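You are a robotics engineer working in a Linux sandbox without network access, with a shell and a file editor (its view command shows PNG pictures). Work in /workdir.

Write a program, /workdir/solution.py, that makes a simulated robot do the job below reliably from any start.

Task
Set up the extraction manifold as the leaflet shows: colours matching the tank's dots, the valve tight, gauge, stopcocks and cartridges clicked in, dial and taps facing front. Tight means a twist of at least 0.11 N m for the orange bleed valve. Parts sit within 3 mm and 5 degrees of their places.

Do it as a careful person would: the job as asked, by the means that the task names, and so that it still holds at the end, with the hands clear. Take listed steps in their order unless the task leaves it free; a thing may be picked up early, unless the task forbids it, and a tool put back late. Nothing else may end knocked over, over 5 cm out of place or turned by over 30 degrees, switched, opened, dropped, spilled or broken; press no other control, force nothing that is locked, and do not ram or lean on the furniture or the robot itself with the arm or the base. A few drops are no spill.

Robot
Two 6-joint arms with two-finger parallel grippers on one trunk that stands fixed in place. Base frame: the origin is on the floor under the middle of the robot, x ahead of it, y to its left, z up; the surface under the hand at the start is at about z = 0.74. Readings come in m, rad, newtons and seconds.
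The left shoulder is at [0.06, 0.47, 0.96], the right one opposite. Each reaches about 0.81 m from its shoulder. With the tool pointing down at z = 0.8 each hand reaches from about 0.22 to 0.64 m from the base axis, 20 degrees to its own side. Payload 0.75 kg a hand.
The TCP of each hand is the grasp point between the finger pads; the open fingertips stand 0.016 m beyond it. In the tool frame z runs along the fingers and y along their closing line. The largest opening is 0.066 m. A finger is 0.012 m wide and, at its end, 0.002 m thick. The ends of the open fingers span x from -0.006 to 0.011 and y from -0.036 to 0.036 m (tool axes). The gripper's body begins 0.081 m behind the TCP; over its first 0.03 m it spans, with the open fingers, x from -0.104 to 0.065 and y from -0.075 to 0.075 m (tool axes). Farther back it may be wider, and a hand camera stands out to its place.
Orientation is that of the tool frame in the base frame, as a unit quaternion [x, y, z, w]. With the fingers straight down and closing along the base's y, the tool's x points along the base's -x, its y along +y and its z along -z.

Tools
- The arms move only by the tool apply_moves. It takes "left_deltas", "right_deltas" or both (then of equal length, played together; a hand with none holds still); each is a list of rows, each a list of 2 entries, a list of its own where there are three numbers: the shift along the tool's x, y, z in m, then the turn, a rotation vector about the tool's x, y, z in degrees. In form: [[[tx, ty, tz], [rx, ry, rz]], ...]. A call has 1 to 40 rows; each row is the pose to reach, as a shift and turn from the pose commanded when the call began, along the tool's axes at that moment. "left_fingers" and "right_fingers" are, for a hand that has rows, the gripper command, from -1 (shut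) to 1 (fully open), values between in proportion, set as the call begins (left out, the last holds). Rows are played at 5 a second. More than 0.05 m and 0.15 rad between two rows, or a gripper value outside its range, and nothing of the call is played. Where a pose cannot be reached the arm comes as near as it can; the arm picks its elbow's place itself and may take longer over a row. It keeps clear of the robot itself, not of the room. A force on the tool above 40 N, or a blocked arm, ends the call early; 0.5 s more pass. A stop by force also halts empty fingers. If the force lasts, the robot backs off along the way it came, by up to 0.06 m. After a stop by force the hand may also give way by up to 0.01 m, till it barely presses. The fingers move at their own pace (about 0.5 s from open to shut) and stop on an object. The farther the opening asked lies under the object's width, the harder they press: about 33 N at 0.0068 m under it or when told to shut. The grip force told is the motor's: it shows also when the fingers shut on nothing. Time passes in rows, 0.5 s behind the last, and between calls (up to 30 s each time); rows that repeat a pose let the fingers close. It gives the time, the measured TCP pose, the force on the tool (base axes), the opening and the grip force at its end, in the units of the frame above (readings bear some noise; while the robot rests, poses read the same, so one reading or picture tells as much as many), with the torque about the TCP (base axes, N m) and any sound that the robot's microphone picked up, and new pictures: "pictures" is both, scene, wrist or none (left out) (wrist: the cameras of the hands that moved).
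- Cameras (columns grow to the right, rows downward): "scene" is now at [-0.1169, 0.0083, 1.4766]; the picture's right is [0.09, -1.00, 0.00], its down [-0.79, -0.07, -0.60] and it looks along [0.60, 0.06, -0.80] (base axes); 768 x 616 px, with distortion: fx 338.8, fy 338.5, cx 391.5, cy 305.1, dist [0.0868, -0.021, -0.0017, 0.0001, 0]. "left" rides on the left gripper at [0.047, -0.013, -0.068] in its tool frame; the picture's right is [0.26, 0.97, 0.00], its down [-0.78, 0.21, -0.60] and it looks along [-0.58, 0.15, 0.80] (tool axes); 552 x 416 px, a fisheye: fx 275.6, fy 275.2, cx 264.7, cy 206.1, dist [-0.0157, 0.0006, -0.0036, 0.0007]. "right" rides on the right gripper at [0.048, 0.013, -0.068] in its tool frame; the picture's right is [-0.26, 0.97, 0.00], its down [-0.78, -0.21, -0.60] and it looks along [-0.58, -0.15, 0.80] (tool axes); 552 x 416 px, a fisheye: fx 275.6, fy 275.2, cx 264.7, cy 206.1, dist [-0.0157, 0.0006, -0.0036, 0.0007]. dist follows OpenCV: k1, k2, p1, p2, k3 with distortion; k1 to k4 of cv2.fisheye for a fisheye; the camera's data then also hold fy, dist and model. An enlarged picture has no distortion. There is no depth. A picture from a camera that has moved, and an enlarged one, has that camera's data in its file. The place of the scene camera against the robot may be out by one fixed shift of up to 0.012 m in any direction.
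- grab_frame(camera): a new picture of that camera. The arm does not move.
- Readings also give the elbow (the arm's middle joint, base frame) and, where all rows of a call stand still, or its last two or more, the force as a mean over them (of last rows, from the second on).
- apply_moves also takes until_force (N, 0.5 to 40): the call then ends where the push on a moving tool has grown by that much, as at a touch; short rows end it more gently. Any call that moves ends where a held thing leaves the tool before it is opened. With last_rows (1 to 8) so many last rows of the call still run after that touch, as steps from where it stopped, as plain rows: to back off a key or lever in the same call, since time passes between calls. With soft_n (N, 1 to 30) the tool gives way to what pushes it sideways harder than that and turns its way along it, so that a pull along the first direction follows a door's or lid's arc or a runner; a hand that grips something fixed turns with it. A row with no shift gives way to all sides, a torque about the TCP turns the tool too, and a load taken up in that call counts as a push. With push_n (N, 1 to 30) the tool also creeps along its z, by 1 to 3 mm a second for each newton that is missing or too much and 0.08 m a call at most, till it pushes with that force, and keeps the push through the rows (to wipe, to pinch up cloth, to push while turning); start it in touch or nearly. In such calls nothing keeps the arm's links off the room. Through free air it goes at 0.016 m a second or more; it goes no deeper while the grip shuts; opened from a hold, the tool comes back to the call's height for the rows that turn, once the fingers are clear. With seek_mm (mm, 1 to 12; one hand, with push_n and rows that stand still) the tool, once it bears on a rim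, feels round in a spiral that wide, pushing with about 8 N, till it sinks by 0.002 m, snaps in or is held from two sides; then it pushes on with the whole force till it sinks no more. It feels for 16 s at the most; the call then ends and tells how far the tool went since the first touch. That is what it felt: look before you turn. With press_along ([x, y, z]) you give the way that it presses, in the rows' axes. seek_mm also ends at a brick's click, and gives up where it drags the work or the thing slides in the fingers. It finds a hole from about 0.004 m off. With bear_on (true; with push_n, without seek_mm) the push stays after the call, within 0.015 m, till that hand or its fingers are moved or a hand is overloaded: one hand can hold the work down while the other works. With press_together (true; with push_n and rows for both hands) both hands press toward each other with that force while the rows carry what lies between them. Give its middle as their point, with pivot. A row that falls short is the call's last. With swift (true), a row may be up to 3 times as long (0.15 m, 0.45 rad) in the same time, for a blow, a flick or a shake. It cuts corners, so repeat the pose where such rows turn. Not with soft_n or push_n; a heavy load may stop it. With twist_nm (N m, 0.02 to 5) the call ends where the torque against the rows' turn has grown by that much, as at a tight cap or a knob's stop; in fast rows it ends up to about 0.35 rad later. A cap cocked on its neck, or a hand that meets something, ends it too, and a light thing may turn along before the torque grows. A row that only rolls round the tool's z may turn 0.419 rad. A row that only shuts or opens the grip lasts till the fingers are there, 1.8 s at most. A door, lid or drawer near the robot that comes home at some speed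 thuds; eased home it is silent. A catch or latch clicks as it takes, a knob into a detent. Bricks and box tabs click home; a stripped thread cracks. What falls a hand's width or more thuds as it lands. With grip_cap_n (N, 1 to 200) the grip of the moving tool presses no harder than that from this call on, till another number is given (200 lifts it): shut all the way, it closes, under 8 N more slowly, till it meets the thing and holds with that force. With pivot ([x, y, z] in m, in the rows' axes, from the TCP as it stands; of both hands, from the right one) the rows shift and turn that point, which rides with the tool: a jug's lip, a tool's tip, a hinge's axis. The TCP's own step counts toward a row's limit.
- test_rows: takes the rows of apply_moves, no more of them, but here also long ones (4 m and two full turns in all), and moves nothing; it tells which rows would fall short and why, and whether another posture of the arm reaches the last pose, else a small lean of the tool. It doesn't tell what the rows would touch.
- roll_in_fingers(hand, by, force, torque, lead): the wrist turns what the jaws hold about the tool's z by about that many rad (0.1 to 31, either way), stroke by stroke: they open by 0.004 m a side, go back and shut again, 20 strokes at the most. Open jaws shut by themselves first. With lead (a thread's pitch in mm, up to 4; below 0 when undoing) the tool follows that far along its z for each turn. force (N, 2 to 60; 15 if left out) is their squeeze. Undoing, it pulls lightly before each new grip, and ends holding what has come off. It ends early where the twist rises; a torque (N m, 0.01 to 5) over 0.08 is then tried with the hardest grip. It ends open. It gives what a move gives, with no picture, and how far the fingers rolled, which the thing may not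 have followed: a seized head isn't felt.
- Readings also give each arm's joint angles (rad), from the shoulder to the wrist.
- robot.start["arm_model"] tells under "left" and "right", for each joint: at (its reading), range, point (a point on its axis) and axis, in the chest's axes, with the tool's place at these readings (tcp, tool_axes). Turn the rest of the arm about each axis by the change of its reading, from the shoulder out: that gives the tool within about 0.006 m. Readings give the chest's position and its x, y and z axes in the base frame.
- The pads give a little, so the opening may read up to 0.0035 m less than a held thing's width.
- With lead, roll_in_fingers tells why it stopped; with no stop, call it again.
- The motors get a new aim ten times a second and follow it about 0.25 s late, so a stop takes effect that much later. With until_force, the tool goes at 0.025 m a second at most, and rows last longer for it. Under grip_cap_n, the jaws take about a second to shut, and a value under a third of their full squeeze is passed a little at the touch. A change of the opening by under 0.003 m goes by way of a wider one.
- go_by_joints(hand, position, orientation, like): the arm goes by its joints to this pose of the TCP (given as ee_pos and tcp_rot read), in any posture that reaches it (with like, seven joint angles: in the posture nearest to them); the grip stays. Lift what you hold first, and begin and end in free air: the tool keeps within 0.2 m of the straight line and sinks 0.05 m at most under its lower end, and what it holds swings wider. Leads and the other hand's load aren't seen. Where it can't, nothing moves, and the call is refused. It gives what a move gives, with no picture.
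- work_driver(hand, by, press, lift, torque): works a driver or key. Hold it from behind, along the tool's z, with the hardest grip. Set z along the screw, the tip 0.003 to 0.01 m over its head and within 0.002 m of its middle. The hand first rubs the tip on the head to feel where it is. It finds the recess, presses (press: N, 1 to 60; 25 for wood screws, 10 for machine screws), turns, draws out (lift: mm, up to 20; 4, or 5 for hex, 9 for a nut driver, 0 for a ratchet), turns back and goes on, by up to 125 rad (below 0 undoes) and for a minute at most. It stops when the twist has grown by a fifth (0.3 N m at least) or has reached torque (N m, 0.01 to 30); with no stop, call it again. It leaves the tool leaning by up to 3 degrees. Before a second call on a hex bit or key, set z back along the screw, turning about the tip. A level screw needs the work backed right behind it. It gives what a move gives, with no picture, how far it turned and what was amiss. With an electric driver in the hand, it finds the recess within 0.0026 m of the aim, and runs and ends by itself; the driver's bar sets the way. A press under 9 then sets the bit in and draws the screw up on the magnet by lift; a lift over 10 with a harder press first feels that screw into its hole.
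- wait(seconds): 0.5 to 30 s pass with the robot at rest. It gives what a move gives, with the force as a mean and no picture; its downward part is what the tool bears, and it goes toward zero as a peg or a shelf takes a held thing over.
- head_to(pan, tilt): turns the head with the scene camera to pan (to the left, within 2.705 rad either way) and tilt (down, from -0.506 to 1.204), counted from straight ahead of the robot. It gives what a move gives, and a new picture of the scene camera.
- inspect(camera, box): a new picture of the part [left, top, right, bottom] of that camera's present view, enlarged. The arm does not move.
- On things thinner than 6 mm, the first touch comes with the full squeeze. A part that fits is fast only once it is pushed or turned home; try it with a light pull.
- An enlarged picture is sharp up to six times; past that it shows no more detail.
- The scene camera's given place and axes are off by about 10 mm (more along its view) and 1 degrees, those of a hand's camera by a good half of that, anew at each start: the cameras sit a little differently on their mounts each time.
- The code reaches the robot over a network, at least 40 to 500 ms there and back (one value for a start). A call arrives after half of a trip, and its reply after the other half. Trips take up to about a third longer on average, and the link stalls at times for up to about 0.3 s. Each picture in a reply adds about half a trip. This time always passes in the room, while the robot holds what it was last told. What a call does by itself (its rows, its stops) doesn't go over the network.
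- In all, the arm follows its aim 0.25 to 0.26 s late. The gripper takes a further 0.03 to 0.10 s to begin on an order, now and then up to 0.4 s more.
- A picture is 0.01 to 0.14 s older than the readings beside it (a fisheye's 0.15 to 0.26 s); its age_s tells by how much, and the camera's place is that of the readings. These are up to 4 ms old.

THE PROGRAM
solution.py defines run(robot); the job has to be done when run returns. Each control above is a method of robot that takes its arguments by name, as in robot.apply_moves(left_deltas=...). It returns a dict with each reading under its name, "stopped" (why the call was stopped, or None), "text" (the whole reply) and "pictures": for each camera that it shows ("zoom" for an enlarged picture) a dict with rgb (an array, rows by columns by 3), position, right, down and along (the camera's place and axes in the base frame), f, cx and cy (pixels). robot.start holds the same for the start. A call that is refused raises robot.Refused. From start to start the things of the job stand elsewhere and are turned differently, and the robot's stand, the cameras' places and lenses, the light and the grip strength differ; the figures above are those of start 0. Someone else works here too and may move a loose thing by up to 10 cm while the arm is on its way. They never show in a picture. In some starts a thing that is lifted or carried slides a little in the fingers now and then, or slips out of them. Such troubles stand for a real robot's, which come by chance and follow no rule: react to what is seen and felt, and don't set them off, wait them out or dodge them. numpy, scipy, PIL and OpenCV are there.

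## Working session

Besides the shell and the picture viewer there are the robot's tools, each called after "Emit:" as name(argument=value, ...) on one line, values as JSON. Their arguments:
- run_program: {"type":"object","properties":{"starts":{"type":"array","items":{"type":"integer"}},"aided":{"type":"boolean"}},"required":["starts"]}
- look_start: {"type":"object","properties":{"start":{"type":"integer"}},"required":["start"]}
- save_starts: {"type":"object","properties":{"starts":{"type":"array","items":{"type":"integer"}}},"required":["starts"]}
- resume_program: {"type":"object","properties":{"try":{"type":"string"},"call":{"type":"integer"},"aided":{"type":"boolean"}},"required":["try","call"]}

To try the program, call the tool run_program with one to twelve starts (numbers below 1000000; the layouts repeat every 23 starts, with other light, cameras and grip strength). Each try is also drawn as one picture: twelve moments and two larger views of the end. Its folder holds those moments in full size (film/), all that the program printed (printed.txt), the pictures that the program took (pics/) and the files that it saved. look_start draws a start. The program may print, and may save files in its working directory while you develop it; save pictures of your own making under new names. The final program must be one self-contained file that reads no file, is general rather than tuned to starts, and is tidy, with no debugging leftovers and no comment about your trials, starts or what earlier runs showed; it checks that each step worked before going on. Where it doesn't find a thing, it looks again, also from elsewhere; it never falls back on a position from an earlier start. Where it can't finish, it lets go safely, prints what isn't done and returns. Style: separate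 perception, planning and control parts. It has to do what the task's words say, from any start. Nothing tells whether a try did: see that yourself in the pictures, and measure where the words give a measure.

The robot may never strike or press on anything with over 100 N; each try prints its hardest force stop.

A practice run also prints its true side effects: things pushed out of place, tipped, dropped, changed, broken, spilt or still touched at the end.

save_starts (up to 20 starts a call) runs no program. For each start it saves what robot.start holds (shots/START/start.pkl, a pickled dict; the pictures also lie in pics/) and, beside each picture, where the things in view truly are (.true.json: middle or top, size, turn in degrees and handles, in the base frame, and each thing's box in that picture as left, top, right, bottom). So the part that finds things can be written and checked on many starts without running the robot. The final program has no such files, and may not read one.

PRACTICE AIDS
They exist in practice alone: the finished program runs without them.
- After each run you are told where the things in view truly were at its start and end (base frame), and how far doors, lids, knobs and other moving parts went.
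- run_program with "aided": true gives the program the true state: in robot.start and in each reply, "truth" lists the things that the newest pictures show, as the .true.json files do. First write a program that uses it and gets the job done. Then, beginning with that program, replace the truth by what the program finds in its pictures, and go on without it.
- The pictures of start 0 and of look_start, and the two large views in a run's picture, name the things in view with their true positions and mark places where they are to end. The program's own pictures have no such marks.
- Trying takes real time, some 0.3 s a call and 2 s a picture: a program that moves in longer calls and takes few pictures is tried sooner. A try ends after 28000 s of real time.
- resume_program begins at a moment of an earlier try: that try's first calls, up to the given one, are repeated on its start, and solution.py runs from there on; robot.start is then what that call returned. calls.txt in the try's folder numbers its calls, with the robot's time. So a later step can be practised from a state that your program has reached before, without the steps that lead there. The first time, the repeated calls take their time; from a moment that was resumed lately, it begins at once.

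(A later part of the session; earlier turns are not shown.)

```bash
cd /workdir; cat dev/src/g_plan.py dev/src/h_hand.py
```

```text
# ======================================================================================
# Planning
# ======================================================================================


class Obstacles:
    """Things as they stand at one moment."""

    NEAR = 20 * MM

    def __init__(self, things):
        self.things = []
        for thing in things:
            corners = apply(thing.world, thing.shape.hull)
            self.things.append((thing.shape, inv(thing.world), corners.min(0) - self.NEAR, corners.max(0) + self.NEAR))

    def gaps(self, points):
        """How far each point is from the nearest thing, counted up to NEAR."""
        flat = points.reshape(-1, 3)
        gaps, least, most = np.full(len(flat), self.NEAR), flat.min(0), flat.max(0)
        for shape, back, low, high in self.things:
            if (least < high).all() and (most > low).all():
                near = np.flatnonzero(((flat > low) & (flat < high)).all(1))
                if len(near):
                    gaps[near] = np.minimum(gaps[near], shape.distance(apply(back, flat[near])))
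        return gaps.reshape(points.shape[:-1])


class Probes:
    """Points all over a hand, and how much room each should have."""

    def __init__(self, arm):
        fingers = []
        for finger in arm.fingers:
            fine, coarse = finger.shape.skin(4 * MM), finger.shape.skin(12 * MM)
            fingers.append(np.vstack([fine[fine[:, 2] > -22 * MM], coarse[coarse[:, 2] <= -22 * MM]]))
        palm = arm.tool.shape.skin(18 * MM)
        self.shut = np.vstack(fingers + [palm])
        self.sides = np.repeat([-1, 1, 0], [len(points) for points in fingers + [palm]])
        self.margins = np.minimum(0.5 * MM + 0.055 * (FINGERTIP[2] - self.shut[:, 2]), 9 * MM)
        self.corners = np.vstack([self.shut[self.shut[:, 2] > 15 * MM][::4], arm.tool.shape.hull])

    def at(self, opening):
        return self.shut + np.outer(self.sides, EY * opening / 2)


@dataclasses.dataclass
class Access:
    """How wide the fingers open at a part, and where the hand comes from or goes to."""
    opening: float
    back: np.ndarray
    cost: float


@dataclasses.dataclass
class Leg:
    """One hand takes a part to its seat, or sets it down on the way there. Last is the hand that is to seat it."""
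    side: str
    grasp: np.ndarray
    width: float
    taking: Access
    target: np.ndarray
    drop: float
    final: bool
    last: str


class Planner:
    """Finds grasps, places to change the grasp or the hand, and ways there."""

    BACK, LIFT, GRAZE = 35 * MM, 40 * MM, 3.5 * MM
    ROOM = 0.05
    DETOUR = 2.5

    def __init__(self, world):
        self.world = world
        self.probes = {side: Probes(arm) for side, arm in world.arms.items()}

    def effort(self, side, part, tools, rises):
        """The cost of each tool pose for an arm, by its posture there and above; infinite where it is out of reach.

        A stretched arm takes its own friction for a great force and stops, the sooner the more it carries.
        """
        arm = self.world.arms[side]
        above = tools.copy()
        above[:, 2, 3] += rises
        q, raised = arm.angles_for(tools), arm.angles_for(above)
        room = np.minimum(arm.chain.room(q), arm.chain.room(raised))
        stretch = ramp(np.minimum(q[:, 2], raised[:, 2]), *part.kind.elbow)
        lowest = (tools[:, 2, :3] @ self.probes[side].corners.T).min(1) + tools[:, 2, 3]
        lean = np.arccos(np.clip(-tools[:, 2, 2], -1, 1))
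        cost = 0.7 * lean ** 2 + 1.5 * ramp(room, 0.35, 0) ** 2 + 4 * stretch ** 2 + 0.25 * q[:, 3] ** 2 + 0.04 * q[:, 5] ** 2
        return np.where((room > self.ROOM) & (stretch < 1) & (lowest > TABLE_TOP), cost, np.inf)

    def access(self, side, tool, width, obstacles, own, graze=0.0):
        """The best way for open fingers to come to a tool pose or leave it, or None. Own is the part between them.

        At a high cost they may lack as much of their room as graze says.
        """
        arm, probes, best = self.world.arms[side], self.probes[side], None
        ways = [-tool[:3, 2], unit(EZ - tool[:3, 2]), EZ]
        for gap, narrow in ((7 * MM, 0), (4 * MM, 0.25), (2.5 * MM, 0.6)):
            if best and best.cost <= narrow:
                break
            points = apply(tool, probes.at(width + 2 * gap))
            there = (obstacles.gaps(points) - probes.margins).min()
            for k, way in enumerate(ways if there > -graze else []):
                if arm.chain.room(arm.angles_for(shifted(tool, way * self.BACK))) < self.ROOM:
                    continue
                swept = points + np.linspace(0.15, 1, 5)[:, None, None] * way * self.BACK
                spare = min(there, (obstacles.gaps(swept) - probes.margins).min())
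                cost = narrow + 0.05 * k + float(ramp(spare, 4 * MM, 0)) ** 2 + 3 * max(-spare / MM, 0)
                if spare > -graze and (not best or cost < best.cost) and own.gaps(swept).min() > 1.5 * MM:
                    best = Access(width + 2 * gap, way * self.BACK, cost)
                    if spare == there:
                        break
        return best

    def leaving(self, side, part, tool, place, width):
        """The best way for the hand to leave a part at a place, or None."""
        own = Obstacles([Frame(place, shape=part.shape)])
        return self.access(side, tool, width, Obstacles(self.world.things(part)), own, self.GRAZE)

    def gap(self, side, tool):
        """How near a hand would be to anything at a tool pose."""
        return Obstacles(self.world.things()).gaps(apply(tool, self.probes[side].at(self.world.arms[side].width))).min()

    def stations(self, part, attitudes, count=1):
        """Poses in which the part can be set down on the free table, with a cost for each."""
        world = self.world
        obstacles = Obstacles([t for t in world.things(part) if t is not world.table])
        spots = np.array([(x, y, TABLE_TOP) for x in np.arange(0.26, 0.52, 0.03) for y in np.arange(-0.2, 0.21, 0.04)])
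        spots = spots[(world.inland(spots) > 55 * MM) & (spots[:, 0] < world.tank.world[0, 3] - 0.1)]
        found = []
        if part.bulky:
            if world.mat.found:
                spots = np.vstack([spots, world.mat.world[:3, 3]])
            skin = part.shape.skin(15 * MM)
            skin = skin[skin[:, 2] < 20 * MM] + EZ * 9 * MM
            for yaw in Kind.HEADINGS * DEG:
                points = spots[:, None] + skin @ rot_z(yaw).T
                free = (obstacles.gaps(points).min(1) > 8 * MM) & (world.inland(points).min(1) > -10 * MM)
                found += [(pose(spot, rot_z(yaw)), 0.0) for spot in spots[free]]
            return found
        ring = np.array([(r * math.cos(a), r * math.sin(a), 5 * MM) for r in (0, 0.02, 0.045) for a in np.arange(8) * math.pi / 4])
        chosen = []
        for spot in sorted(spots, key=lambda p: math.hypot(p[0] - 0.38, p[1])):
            if len(chosen) < count and obstacles.gaps(spot + ring).min() > 15 * MM and all(norm(spot - p) > 0.07 for p in chosen):
                chosen.append(spot)
        for spot, attitude, yaw in itertools.product(chosen, attitudes, Kind.HEADINGS * DEG):
            R = rot_z(yaw) @ attitude
            place = spot - (R @ part.shape.middle) * [1, 1, 0] - EZ * (part.shape.hull @ R[2]).min()
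            found.append((pose(place, R), 0.5 * (R[2, 2] < 0.9)))
        return found

    def leg(self, part):
        """The first leg of the cheapest way of the part to its seat, or None."""
        rests = [R for R in part.kind.rests if R[2, 2] > -0.9]
        best = self._search(part, [])
        for attitudes, count, fair in ((rests[:1], 1, self.DETOUR + 1.5), (rests, 1, 2 * self.DETOUR + 1.5), (rests, 3, np.inf)):
            if best is None or best[0] > fair:
                best = self._search(part, self.stations(part, attitudes, count)) or best

    def _search(self, part, stations):
        """Places and grasps form a graph. Room for the hand is only checked where the cheapest way needs it."""
        world, kind, sides, holder = self.world, part.kind, list(self.world.arms), self.world.holder(part)
        grasps, widths, prices = kind.grasps, kind.widths, kind.costs
        if holder:
            grasps, widths, prices = np.r_[grasps, [inv(part.local)]], np.r_[widths, world.arms[holder].width + PAD_GIVE], np.r_[prices, 0]
        seats = [world.seat(part) @ pose(EZ * drop, rot_z(yaw)) for drop in kind.drops for yaw in kind.yaws]
        drops = np.r_[0, np.repeat(kind.drops, len(kind.yaws)), np.zeros(len(stations))]
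        places = np.array([part.world] + seats + [place for place, _ in stations])
        goal = np.repeat([False, True, False], [1, len(seats), len(stations)])
        toll = np.r_[np.inf, np.zeros(len(seats)), [self.DETOUR + cost for _, cost in stations]] + drops / (10 * MM) + (drops / (20 * MM)) ** 2
        tools = (places[:, None] @ grasps).reshape(-1, 4, 4)
        keys = np.round(tools[:, :3].reshape(-1, 12) @ np.sqrt(np.arange(2, 14)), 7)
        _, first, index = np.unique(keys, return_index=True, return_inverse=True)
        rises = np.where(goal, kind.rise - drops, self.LIFT)[first // len(grasps)]
        costs = np.concatenate([self.effort(side, part, tools[first], rises) + self.dislike(part, side, tools[first]) for side in sides])
        index = np.hstack([index.reshape(len(places), -1) + k * len(first) for k in range(len(sides))])
        blind = 3 * np.maximum(kind.lean_to_see - np.arctan2(-grasps[:, 2, 0], -grasps[:, 2, 2]), 0)
        extra = np.tile(prices / 2 + np.outer(goal, blind), len(sides))
        obstacles, checked = Obstacles(world.things(part)), {}
        if holder:
            column = (sides.index(holder) + 1) * len(grasps) - 1
            extra[0], extra[0, column], costs[index[0, column]], checked[index[0, column]] = np.inf, 0, 0, None
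        useful = np.isfinite(costs[index]).sum(0) > 1
        columns, index, extra = np.flatnonzero(useful), index[:, useful], extra[:, useful]
        while useful.any():
            table = costs[index] + extra
            left, steps = np.where(goal, 0, np.inf), []
            for _ in range(4 if stations else 1):
                onward = table + (left + toll)[:, None]
                steps.append(onward.argmin(0))
                total = table + onward.min(0)
                steps.append(total.argmin(1))
                left = np.where(goal, 0, total.min(1))
            if not np.isfinite(left[0]):
                return None
            way, place = [], 0
            while not goal[place]:
                column = steps.pop()[place]
                way += [(place, column), (steps[-1][column], column)]
                place = steps.pop()[column]
            new = [(place, column) for place, column in way if index[place, column] not in checked]
            for place, column in new:
                side, g = divmod(columns[column], len(grasps))
                own = Obstacles([Frame(places[place], shape=part.shape)])
                access = self.access(sides[side], places[place] @ grasps[g], widths[g], obstacles, own, self.GRAZE * (place == 0))
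                checked[index[place, column]] = access
                costs[index[place, column]] += access.cost if access else np.inf
            if not new:
                target, column = way[1]
                side, g = divmod(columns[column], len(grasps))
                return left[0], Leg(sides[side], grasps[g], widths[g], checked[index[0, column]],
                                    shifted(places[target], -EZ * drops[target]), drops[target], bool(goal[target]),
                                    sides[columns[way[-1][1]] // len(grasps)])
        return None

    @staticmethod
    def dislike(part, side, tools):
        """The cost of tool poses like those at which something went wrong with this part."""
        cost = np.zeros(len(tools))
        for T in (T for hand, T in part.shunned if hand == side):
            cost += 1.5 * np.exp(-((tools[:, :3, 3] - T[:3, 3]) ** 2).sum(1) / 0.02 ** 2 - ((tools[:, :3, :3] - T[:3, :3]) ** 2).sum((1, 2)) / 0.5)
        return cost

    def order(self, parts):
        """Parts of one kind, those first whose seats are farthest for the hand that fills them."""
        def stretch(part):
            leg = part.found and self.leg(part)
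            return norm(self.world.seat(part)[:3, 3] - self.world.arms[leg.last].chain.shoulder) if leg else 0
        return sorted(parts, key=stretch, reverse=True) if len(parts) > 1 else parts

    def aside(self, part):
        """A tool pose that has the held part, as it is tilted, a little over the free table; or None."""
        side, stations = self.world.holder(part), self.stations(part, [part.world[:3, :3]], 3)
        if not stations:
            return None
        tools = np.array([shifted(place, EZ * 30 * MM) @ inv(part.local) for place, _ in stations])
        costs = self.effort(side, part, tools, -25 * MM)
        return tools[costs.argmin()] if np.isfinite(costs.min()) else None

    def swing(self, part, opening):
        """The best arc of tool poses, about the origin of a seated knob, for turning it clockwise; and the hand."""
        seat, obstacles, best = self.world.seat(part)[:3, 3], Obstacles(self.world.things(part)), (0, None, None)
        headings = np.arange(180, -180, -5) * DEG
        for (side, arm), lean in itertools.product(self.world.arms.items(), np.arange(0, 51, 10) * DEG):
            arc = np.array([pose(EZ * 25 * MM - R @ [1.5 * MM, 0, 11 * MM], R) for R in (leaning(h, lean) for h in headings)])
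            tools, probes = pose(seat) @ arc, self.probes[side]
            q = arm.angles_for(tools)
            free = arm.chain.room(q) > 0.1
            for k in np.flatnonzero(free):
                free[k] = (obstacles.gaps(apply(tools[k], probes.at(opening))) - probes.margins).min() > 3 * MM
            first = 0
            for k in range(len(arc)):
                if not free[k] or not free[k - 1] or np.abs(q[k] - q[k - 1]).max() > 0.25:
                    first = k
                worth = min(k - first, 24) * (1 - 0.75 * lean)
                if worth > best[0]:
                    best = worth, side, arc[max(first, k - 24):k + 1]
        return best[1:]

    def way(self, side, goal):
        """Joint angles that lead to the goal over all that is between: the arm is raised at both ends as needed."""
        arm, probes, load = self.world.arms[side], self.probes[side], self.world.load(side)
        other = next(a for a in self.world.arms.values() if a is not arm)
        obstacles = Obstacles(self.world.things(load) + other.body)
        points, margins = probes.at(arm.width)[::2], probes.margins[::2]
        if load:
            skin = apply(load.local, load.shape.skin((14 if load.bulky else 7) * MM))
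            points, margins = np.vstack([points, skin]), np.r_[margins, np.full(len(skin), 2 * MM)]
        ends = [(obstacles.gaps(apply(arm.pose_at(q), points)) - margins).min() for q in (arm.angles, goal)]
        raised, best = np.array([0, -1, 0, 0, 0, 0]), None
        for up, down in sorted(itertools.product((0, 0.08, 0.17, 0.28, 0.42), repeat=2), key=sum):
            path = [arm.angles + up * raised] * (up > 0) + [goal + down * raised] * (down > 0) + [goal]
            if (arm.chain.room(np.array(path)) < 0).any():
                continue
            poses = []
            for a, b in zip([arm.angles] + path, path):
                count = math.ceil(norm((b - a) * [0.6, 0.6, 0.4, 0.25, 0.25, 0.12]) / 0.015) + 1
                poses += [arm.pose_at(q) for q in np.linspace(a, b, count + 1)[1:]]
            poses = np.array(poses)
            spare = (obstacles.gaps(points @ poses[:, :3, :3].transpose(0, 2, 1) + poses[:, None, :3, 3]) - margins).min(1)
            wanted = np.full(len(poses), 9 * MM)
            for end, T in zip(ends, (arm.tool.world, poses[-1])):
                wanted = np.minimum(wanted, end - 2 * MM + 0.08 * np.linalg.norm(poses[:, :3, 3] - T[:3, 3], axis=1))
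            short = (wanted - spare).max()
            if short <= 0:
                return path
            if best is None or short < best[0]:
                best = short, path, spare.min()
        return best[1] if best and best[2] > min(0, *ends) - 2 * MM else None


# ======================================================================================
# Control
# ======================================================================================


class Mishap(Exception):
    """A step did not work."""


class Link:
    """Passes calls to the robot and keeps the arms' readings up to date."""

    def __init__(self, robot):
        self.robot, self.arms = robot, []

    def call(self, name, **arguments):
        try:
            reply = getattr(self.robot, name)(**arguments)
        except self.robot.Refused as refusal:
            raise Mishap(f'the robot refused: {refusal}') from None
        for arm in self.arms:
            if f'{arm.side}_ee_pos' in reply:
                arm.read(reply)
        return reply


class Hand:
    """Moves one arm.

    A joint follows its command only once that leads it by enough to overcome weight and friction. The lead is learnt,
    and a pose is met exactly by a last stroke in which every joint turns.
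    """

    ROW_SHIFT, ROW_TURN = 0.04, 0.13
    LEAST = np.array([6, 8, 9, 11, 12, 10]) * 1e-3
    SCATTER = spread(0.25, 0.13)
    UNSURE = np.diag(np.tile([1.0, 3.5, 2.5, 1.5, 2.0, 1.0], 2) * 1e-3) ** 2

    def __init__(self, link, arm):
        self.link, self.arm, self.side, self.chain = link, arm, arm.side, arm.chain
        self.command, self.exact = arm.angles.copy(), False
        self.learnt, self.doubt = np.zeros(12), self.UNSURE.copy()
        self.habit = np.ones(6)

    def lead(self, q, way):
        """By how much the commands must lead joints that arrive at these angles turning this way (-1, 0 or 1 each)."""
        points, _, tool = self.chain.links(q)
        lever = math.hypot(*(0.3 * points[2] + 0.5 * points[3] + 0.2 * tool[:3, 3] - points[1])[:2])
        weight = 1e-3 * np.array([0, -3 - 45 * lever, -7, 0, -1, 0]) + self.learnt[:6]
        friction = 1e-3 * np.array([2.6, 3 + 40 * lever, 8, 3.5, 4, 3]) + self.learnt[6:]
        return weight + way * friction

    def way_to(self, q):
        return np.sign(q - self.arm.angles) * (np.abs(q - self.arm.angles) > self.LEAST / 4)

    def stroke(self, q, free=True):
        """A short move to these joint readings. The lead is learnt from it if it is through free air."""
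        before, way = self.arm.angles, self.way_to(q)
        command = q + self.lead(q, way)
        T = self.chain.forward(command)
        reply = self.link.call('go_by_joints', hand=self.side, position=T[:3, 3].tolist(),
                               orientation=Rotation.from_matrix(T[:3, :3]).as_quat().tolist(),
                               like=np.insert(command, 2, 0.0).tolist())
        self.command, self.exact = command, True
        self.heed(reply)
        turned = way * (self.arm.angles - before) > self.LEAST / 2
        if free and turned.any() and np.abs(q - self.arm.angles).max() < 0.04:
            slope = np.hstack([np.eye(6), np.diag(way)])[turned]
            back = np.linalg.inv(self.chain.jacobian(q))[turned]
            noise = back @ self.SCATTER @ back.T
            gain = self.doubt @ slope.T @ np.linalg.inv(slope @ self.doubt @ slope.T + noise)
            self.learnt += gain @ (q - self.arm.angles)[turned]
            self.doubt += 0.002 * self.UNSURE - gain @ slope @ self.doubt
        return reply

    def run_up(self, goal, start):
        """The start, moved so that every joint turns well on the way to the goal, but the tool strays as little as can be."""
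        need = goal - start
        ways = np.array(list(itertools.product(*[[np.sign(n)] if abs(n) > least else [-1, 1] for n, least in zip(need, self.LEAST)])))
        turns = ways * np.maximum(ways * need, 1.5 * self.LEAST)
        stray = np.linalg.norm((turns - need) @ self.chain.jacobian(goal)[:3].T, axis=1)
        best = np.argmin(stray + 0.7 * MM * (ways != self.habit).sum(1))
        self.habit = ways[best]
        return goal - turns[best]

    def angles_for(self, T):
        q = self.arm.angles_for(T)
        if np.min(self.chain.room(q)) < 0.005:
            raise Mishap('it is out of reach')
        return q

    def arrive(self, T, back):
        """Bring the tool exactly to a pose nearby, by a run-up that begins so far back."""
        goal = self.angles_for(T)
        self.stroke(self.run_up(goal, self.angles_for(shifted(T, back))))
        self.stroke(goal)

    def play(self, commands, **options):
        """One call through these joint commands."""
        origin = self.chain.forward(self.command)
        steps = [step_between(origin, self.chain.forward(q)) for q in commands]
        rows = [[step[:3].tolist(), (step[3:] / DEG).tolist()] for step in steps]
        reply = self.link.call('apply_moves', **{f'{self.side}_deltas': rows}, **options)
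        self.command = commands[-1].copy()
        self.heed(reply, 'push_n' in options)
        return reply

    def heed(self, reply, pressing=False):
        """After a stop the robot holds where it is. Only a pressing hand is meant to be stopped."""
        if reply['stopped'] or pressing:
            self.command, self.exact = self.arm.angles.copy(), False
            if not pressing:
                raise Mishap(reply['stopped'])

    def rows_through(self, aims, pace=1.0):
        """Joint commands, one for each row, that go through the aims."""
        commands = [self.command]
        for aim in aims:
            count = 1
            while True:
                rows = np.linspace(commands[-1], aim, count + 1)
                poses = [self.chain.forward(row) for row in rows]
                size = max(max(norm(s[:3]) / self.ROW_SHIFT, norm(s[3:]) / self.ROW_TURN)
                           for s in map(step_between, poses, poses[1:])) / pace
                if size <= 1:
                    break
                count = max(count + 1, math.ceil(count * size))
            commands += list(rows[1:])
        return commands[1:]

    def follow(self, path, pace=1.0, rest=0, **options):
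        """Take the joint readings through the path."""
        aims, q = [], self.arm.angles
        for goal in path:
            way = np.sign(goal - q) * (np.abs(goal - q) > self.LEAST / 4)
            if not aims and np.abs(q + self.lead(q, way) - self.command).max() > 0.015:
                aims.append(q + self.lead(q, 0.7 * way))
            aims.append(goal + self.lead(goal, way))
            q = goal
        travel = min(1.0, norm(q - self.arm.angles) / 1.5)
        self.doubt = (1 - travel) * self.doubt + travel * self.UNSURE / 2
        commands = self.rows_through(aims, pace)
        commands += commands[-1:] * rest
        for k in range(0, len(commands), 30):
            reply = self.play(commands[k:k + 30], **options)
        return reply

    def line(self, T, spacing=12 * MM):
        """Joint angles along the straight way from the tool's pose to this one."""
        here = self.arm.tool.world
        step = step_between(here, T)
        count = max(1, math.ceil(max(norm(step[:3]) / spacing, norm(step[3:]) / 0.1)))
        return self.angles_for(np.array([nudged(here, step * k / count) for k in range(1, count + 1)]))

    def shift(self, way, **options):
        """Move the tool in a straight line, as far of the way as it reaches."""
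        for share in (1, 0.7, 0.4, 0.2):
            T = shifted(self.arm.tool.world, share * way)
            if self.chain.room(self.arm.angles_for(T)) > 0.01:
                return self.follow(self.line(T), **options)
        return None

    def press(self, force, **options):
        """Let the robot creep straight down until it presses with the force."""
        along = -self.arm.tool.world[2, :3]
        return self.play([self.command] * 3, push_n=force, press_along=along.tolist(), **options)

    def fingers(self, opening):
        return {f'{self.side}_fingers': float(np.clip(2 * opening / WIDEST - 1, -1, 1))}

    def grip(self, opening, **options):
        return self.play([self.command] * 3, **self.fingers(opening), **options)
```

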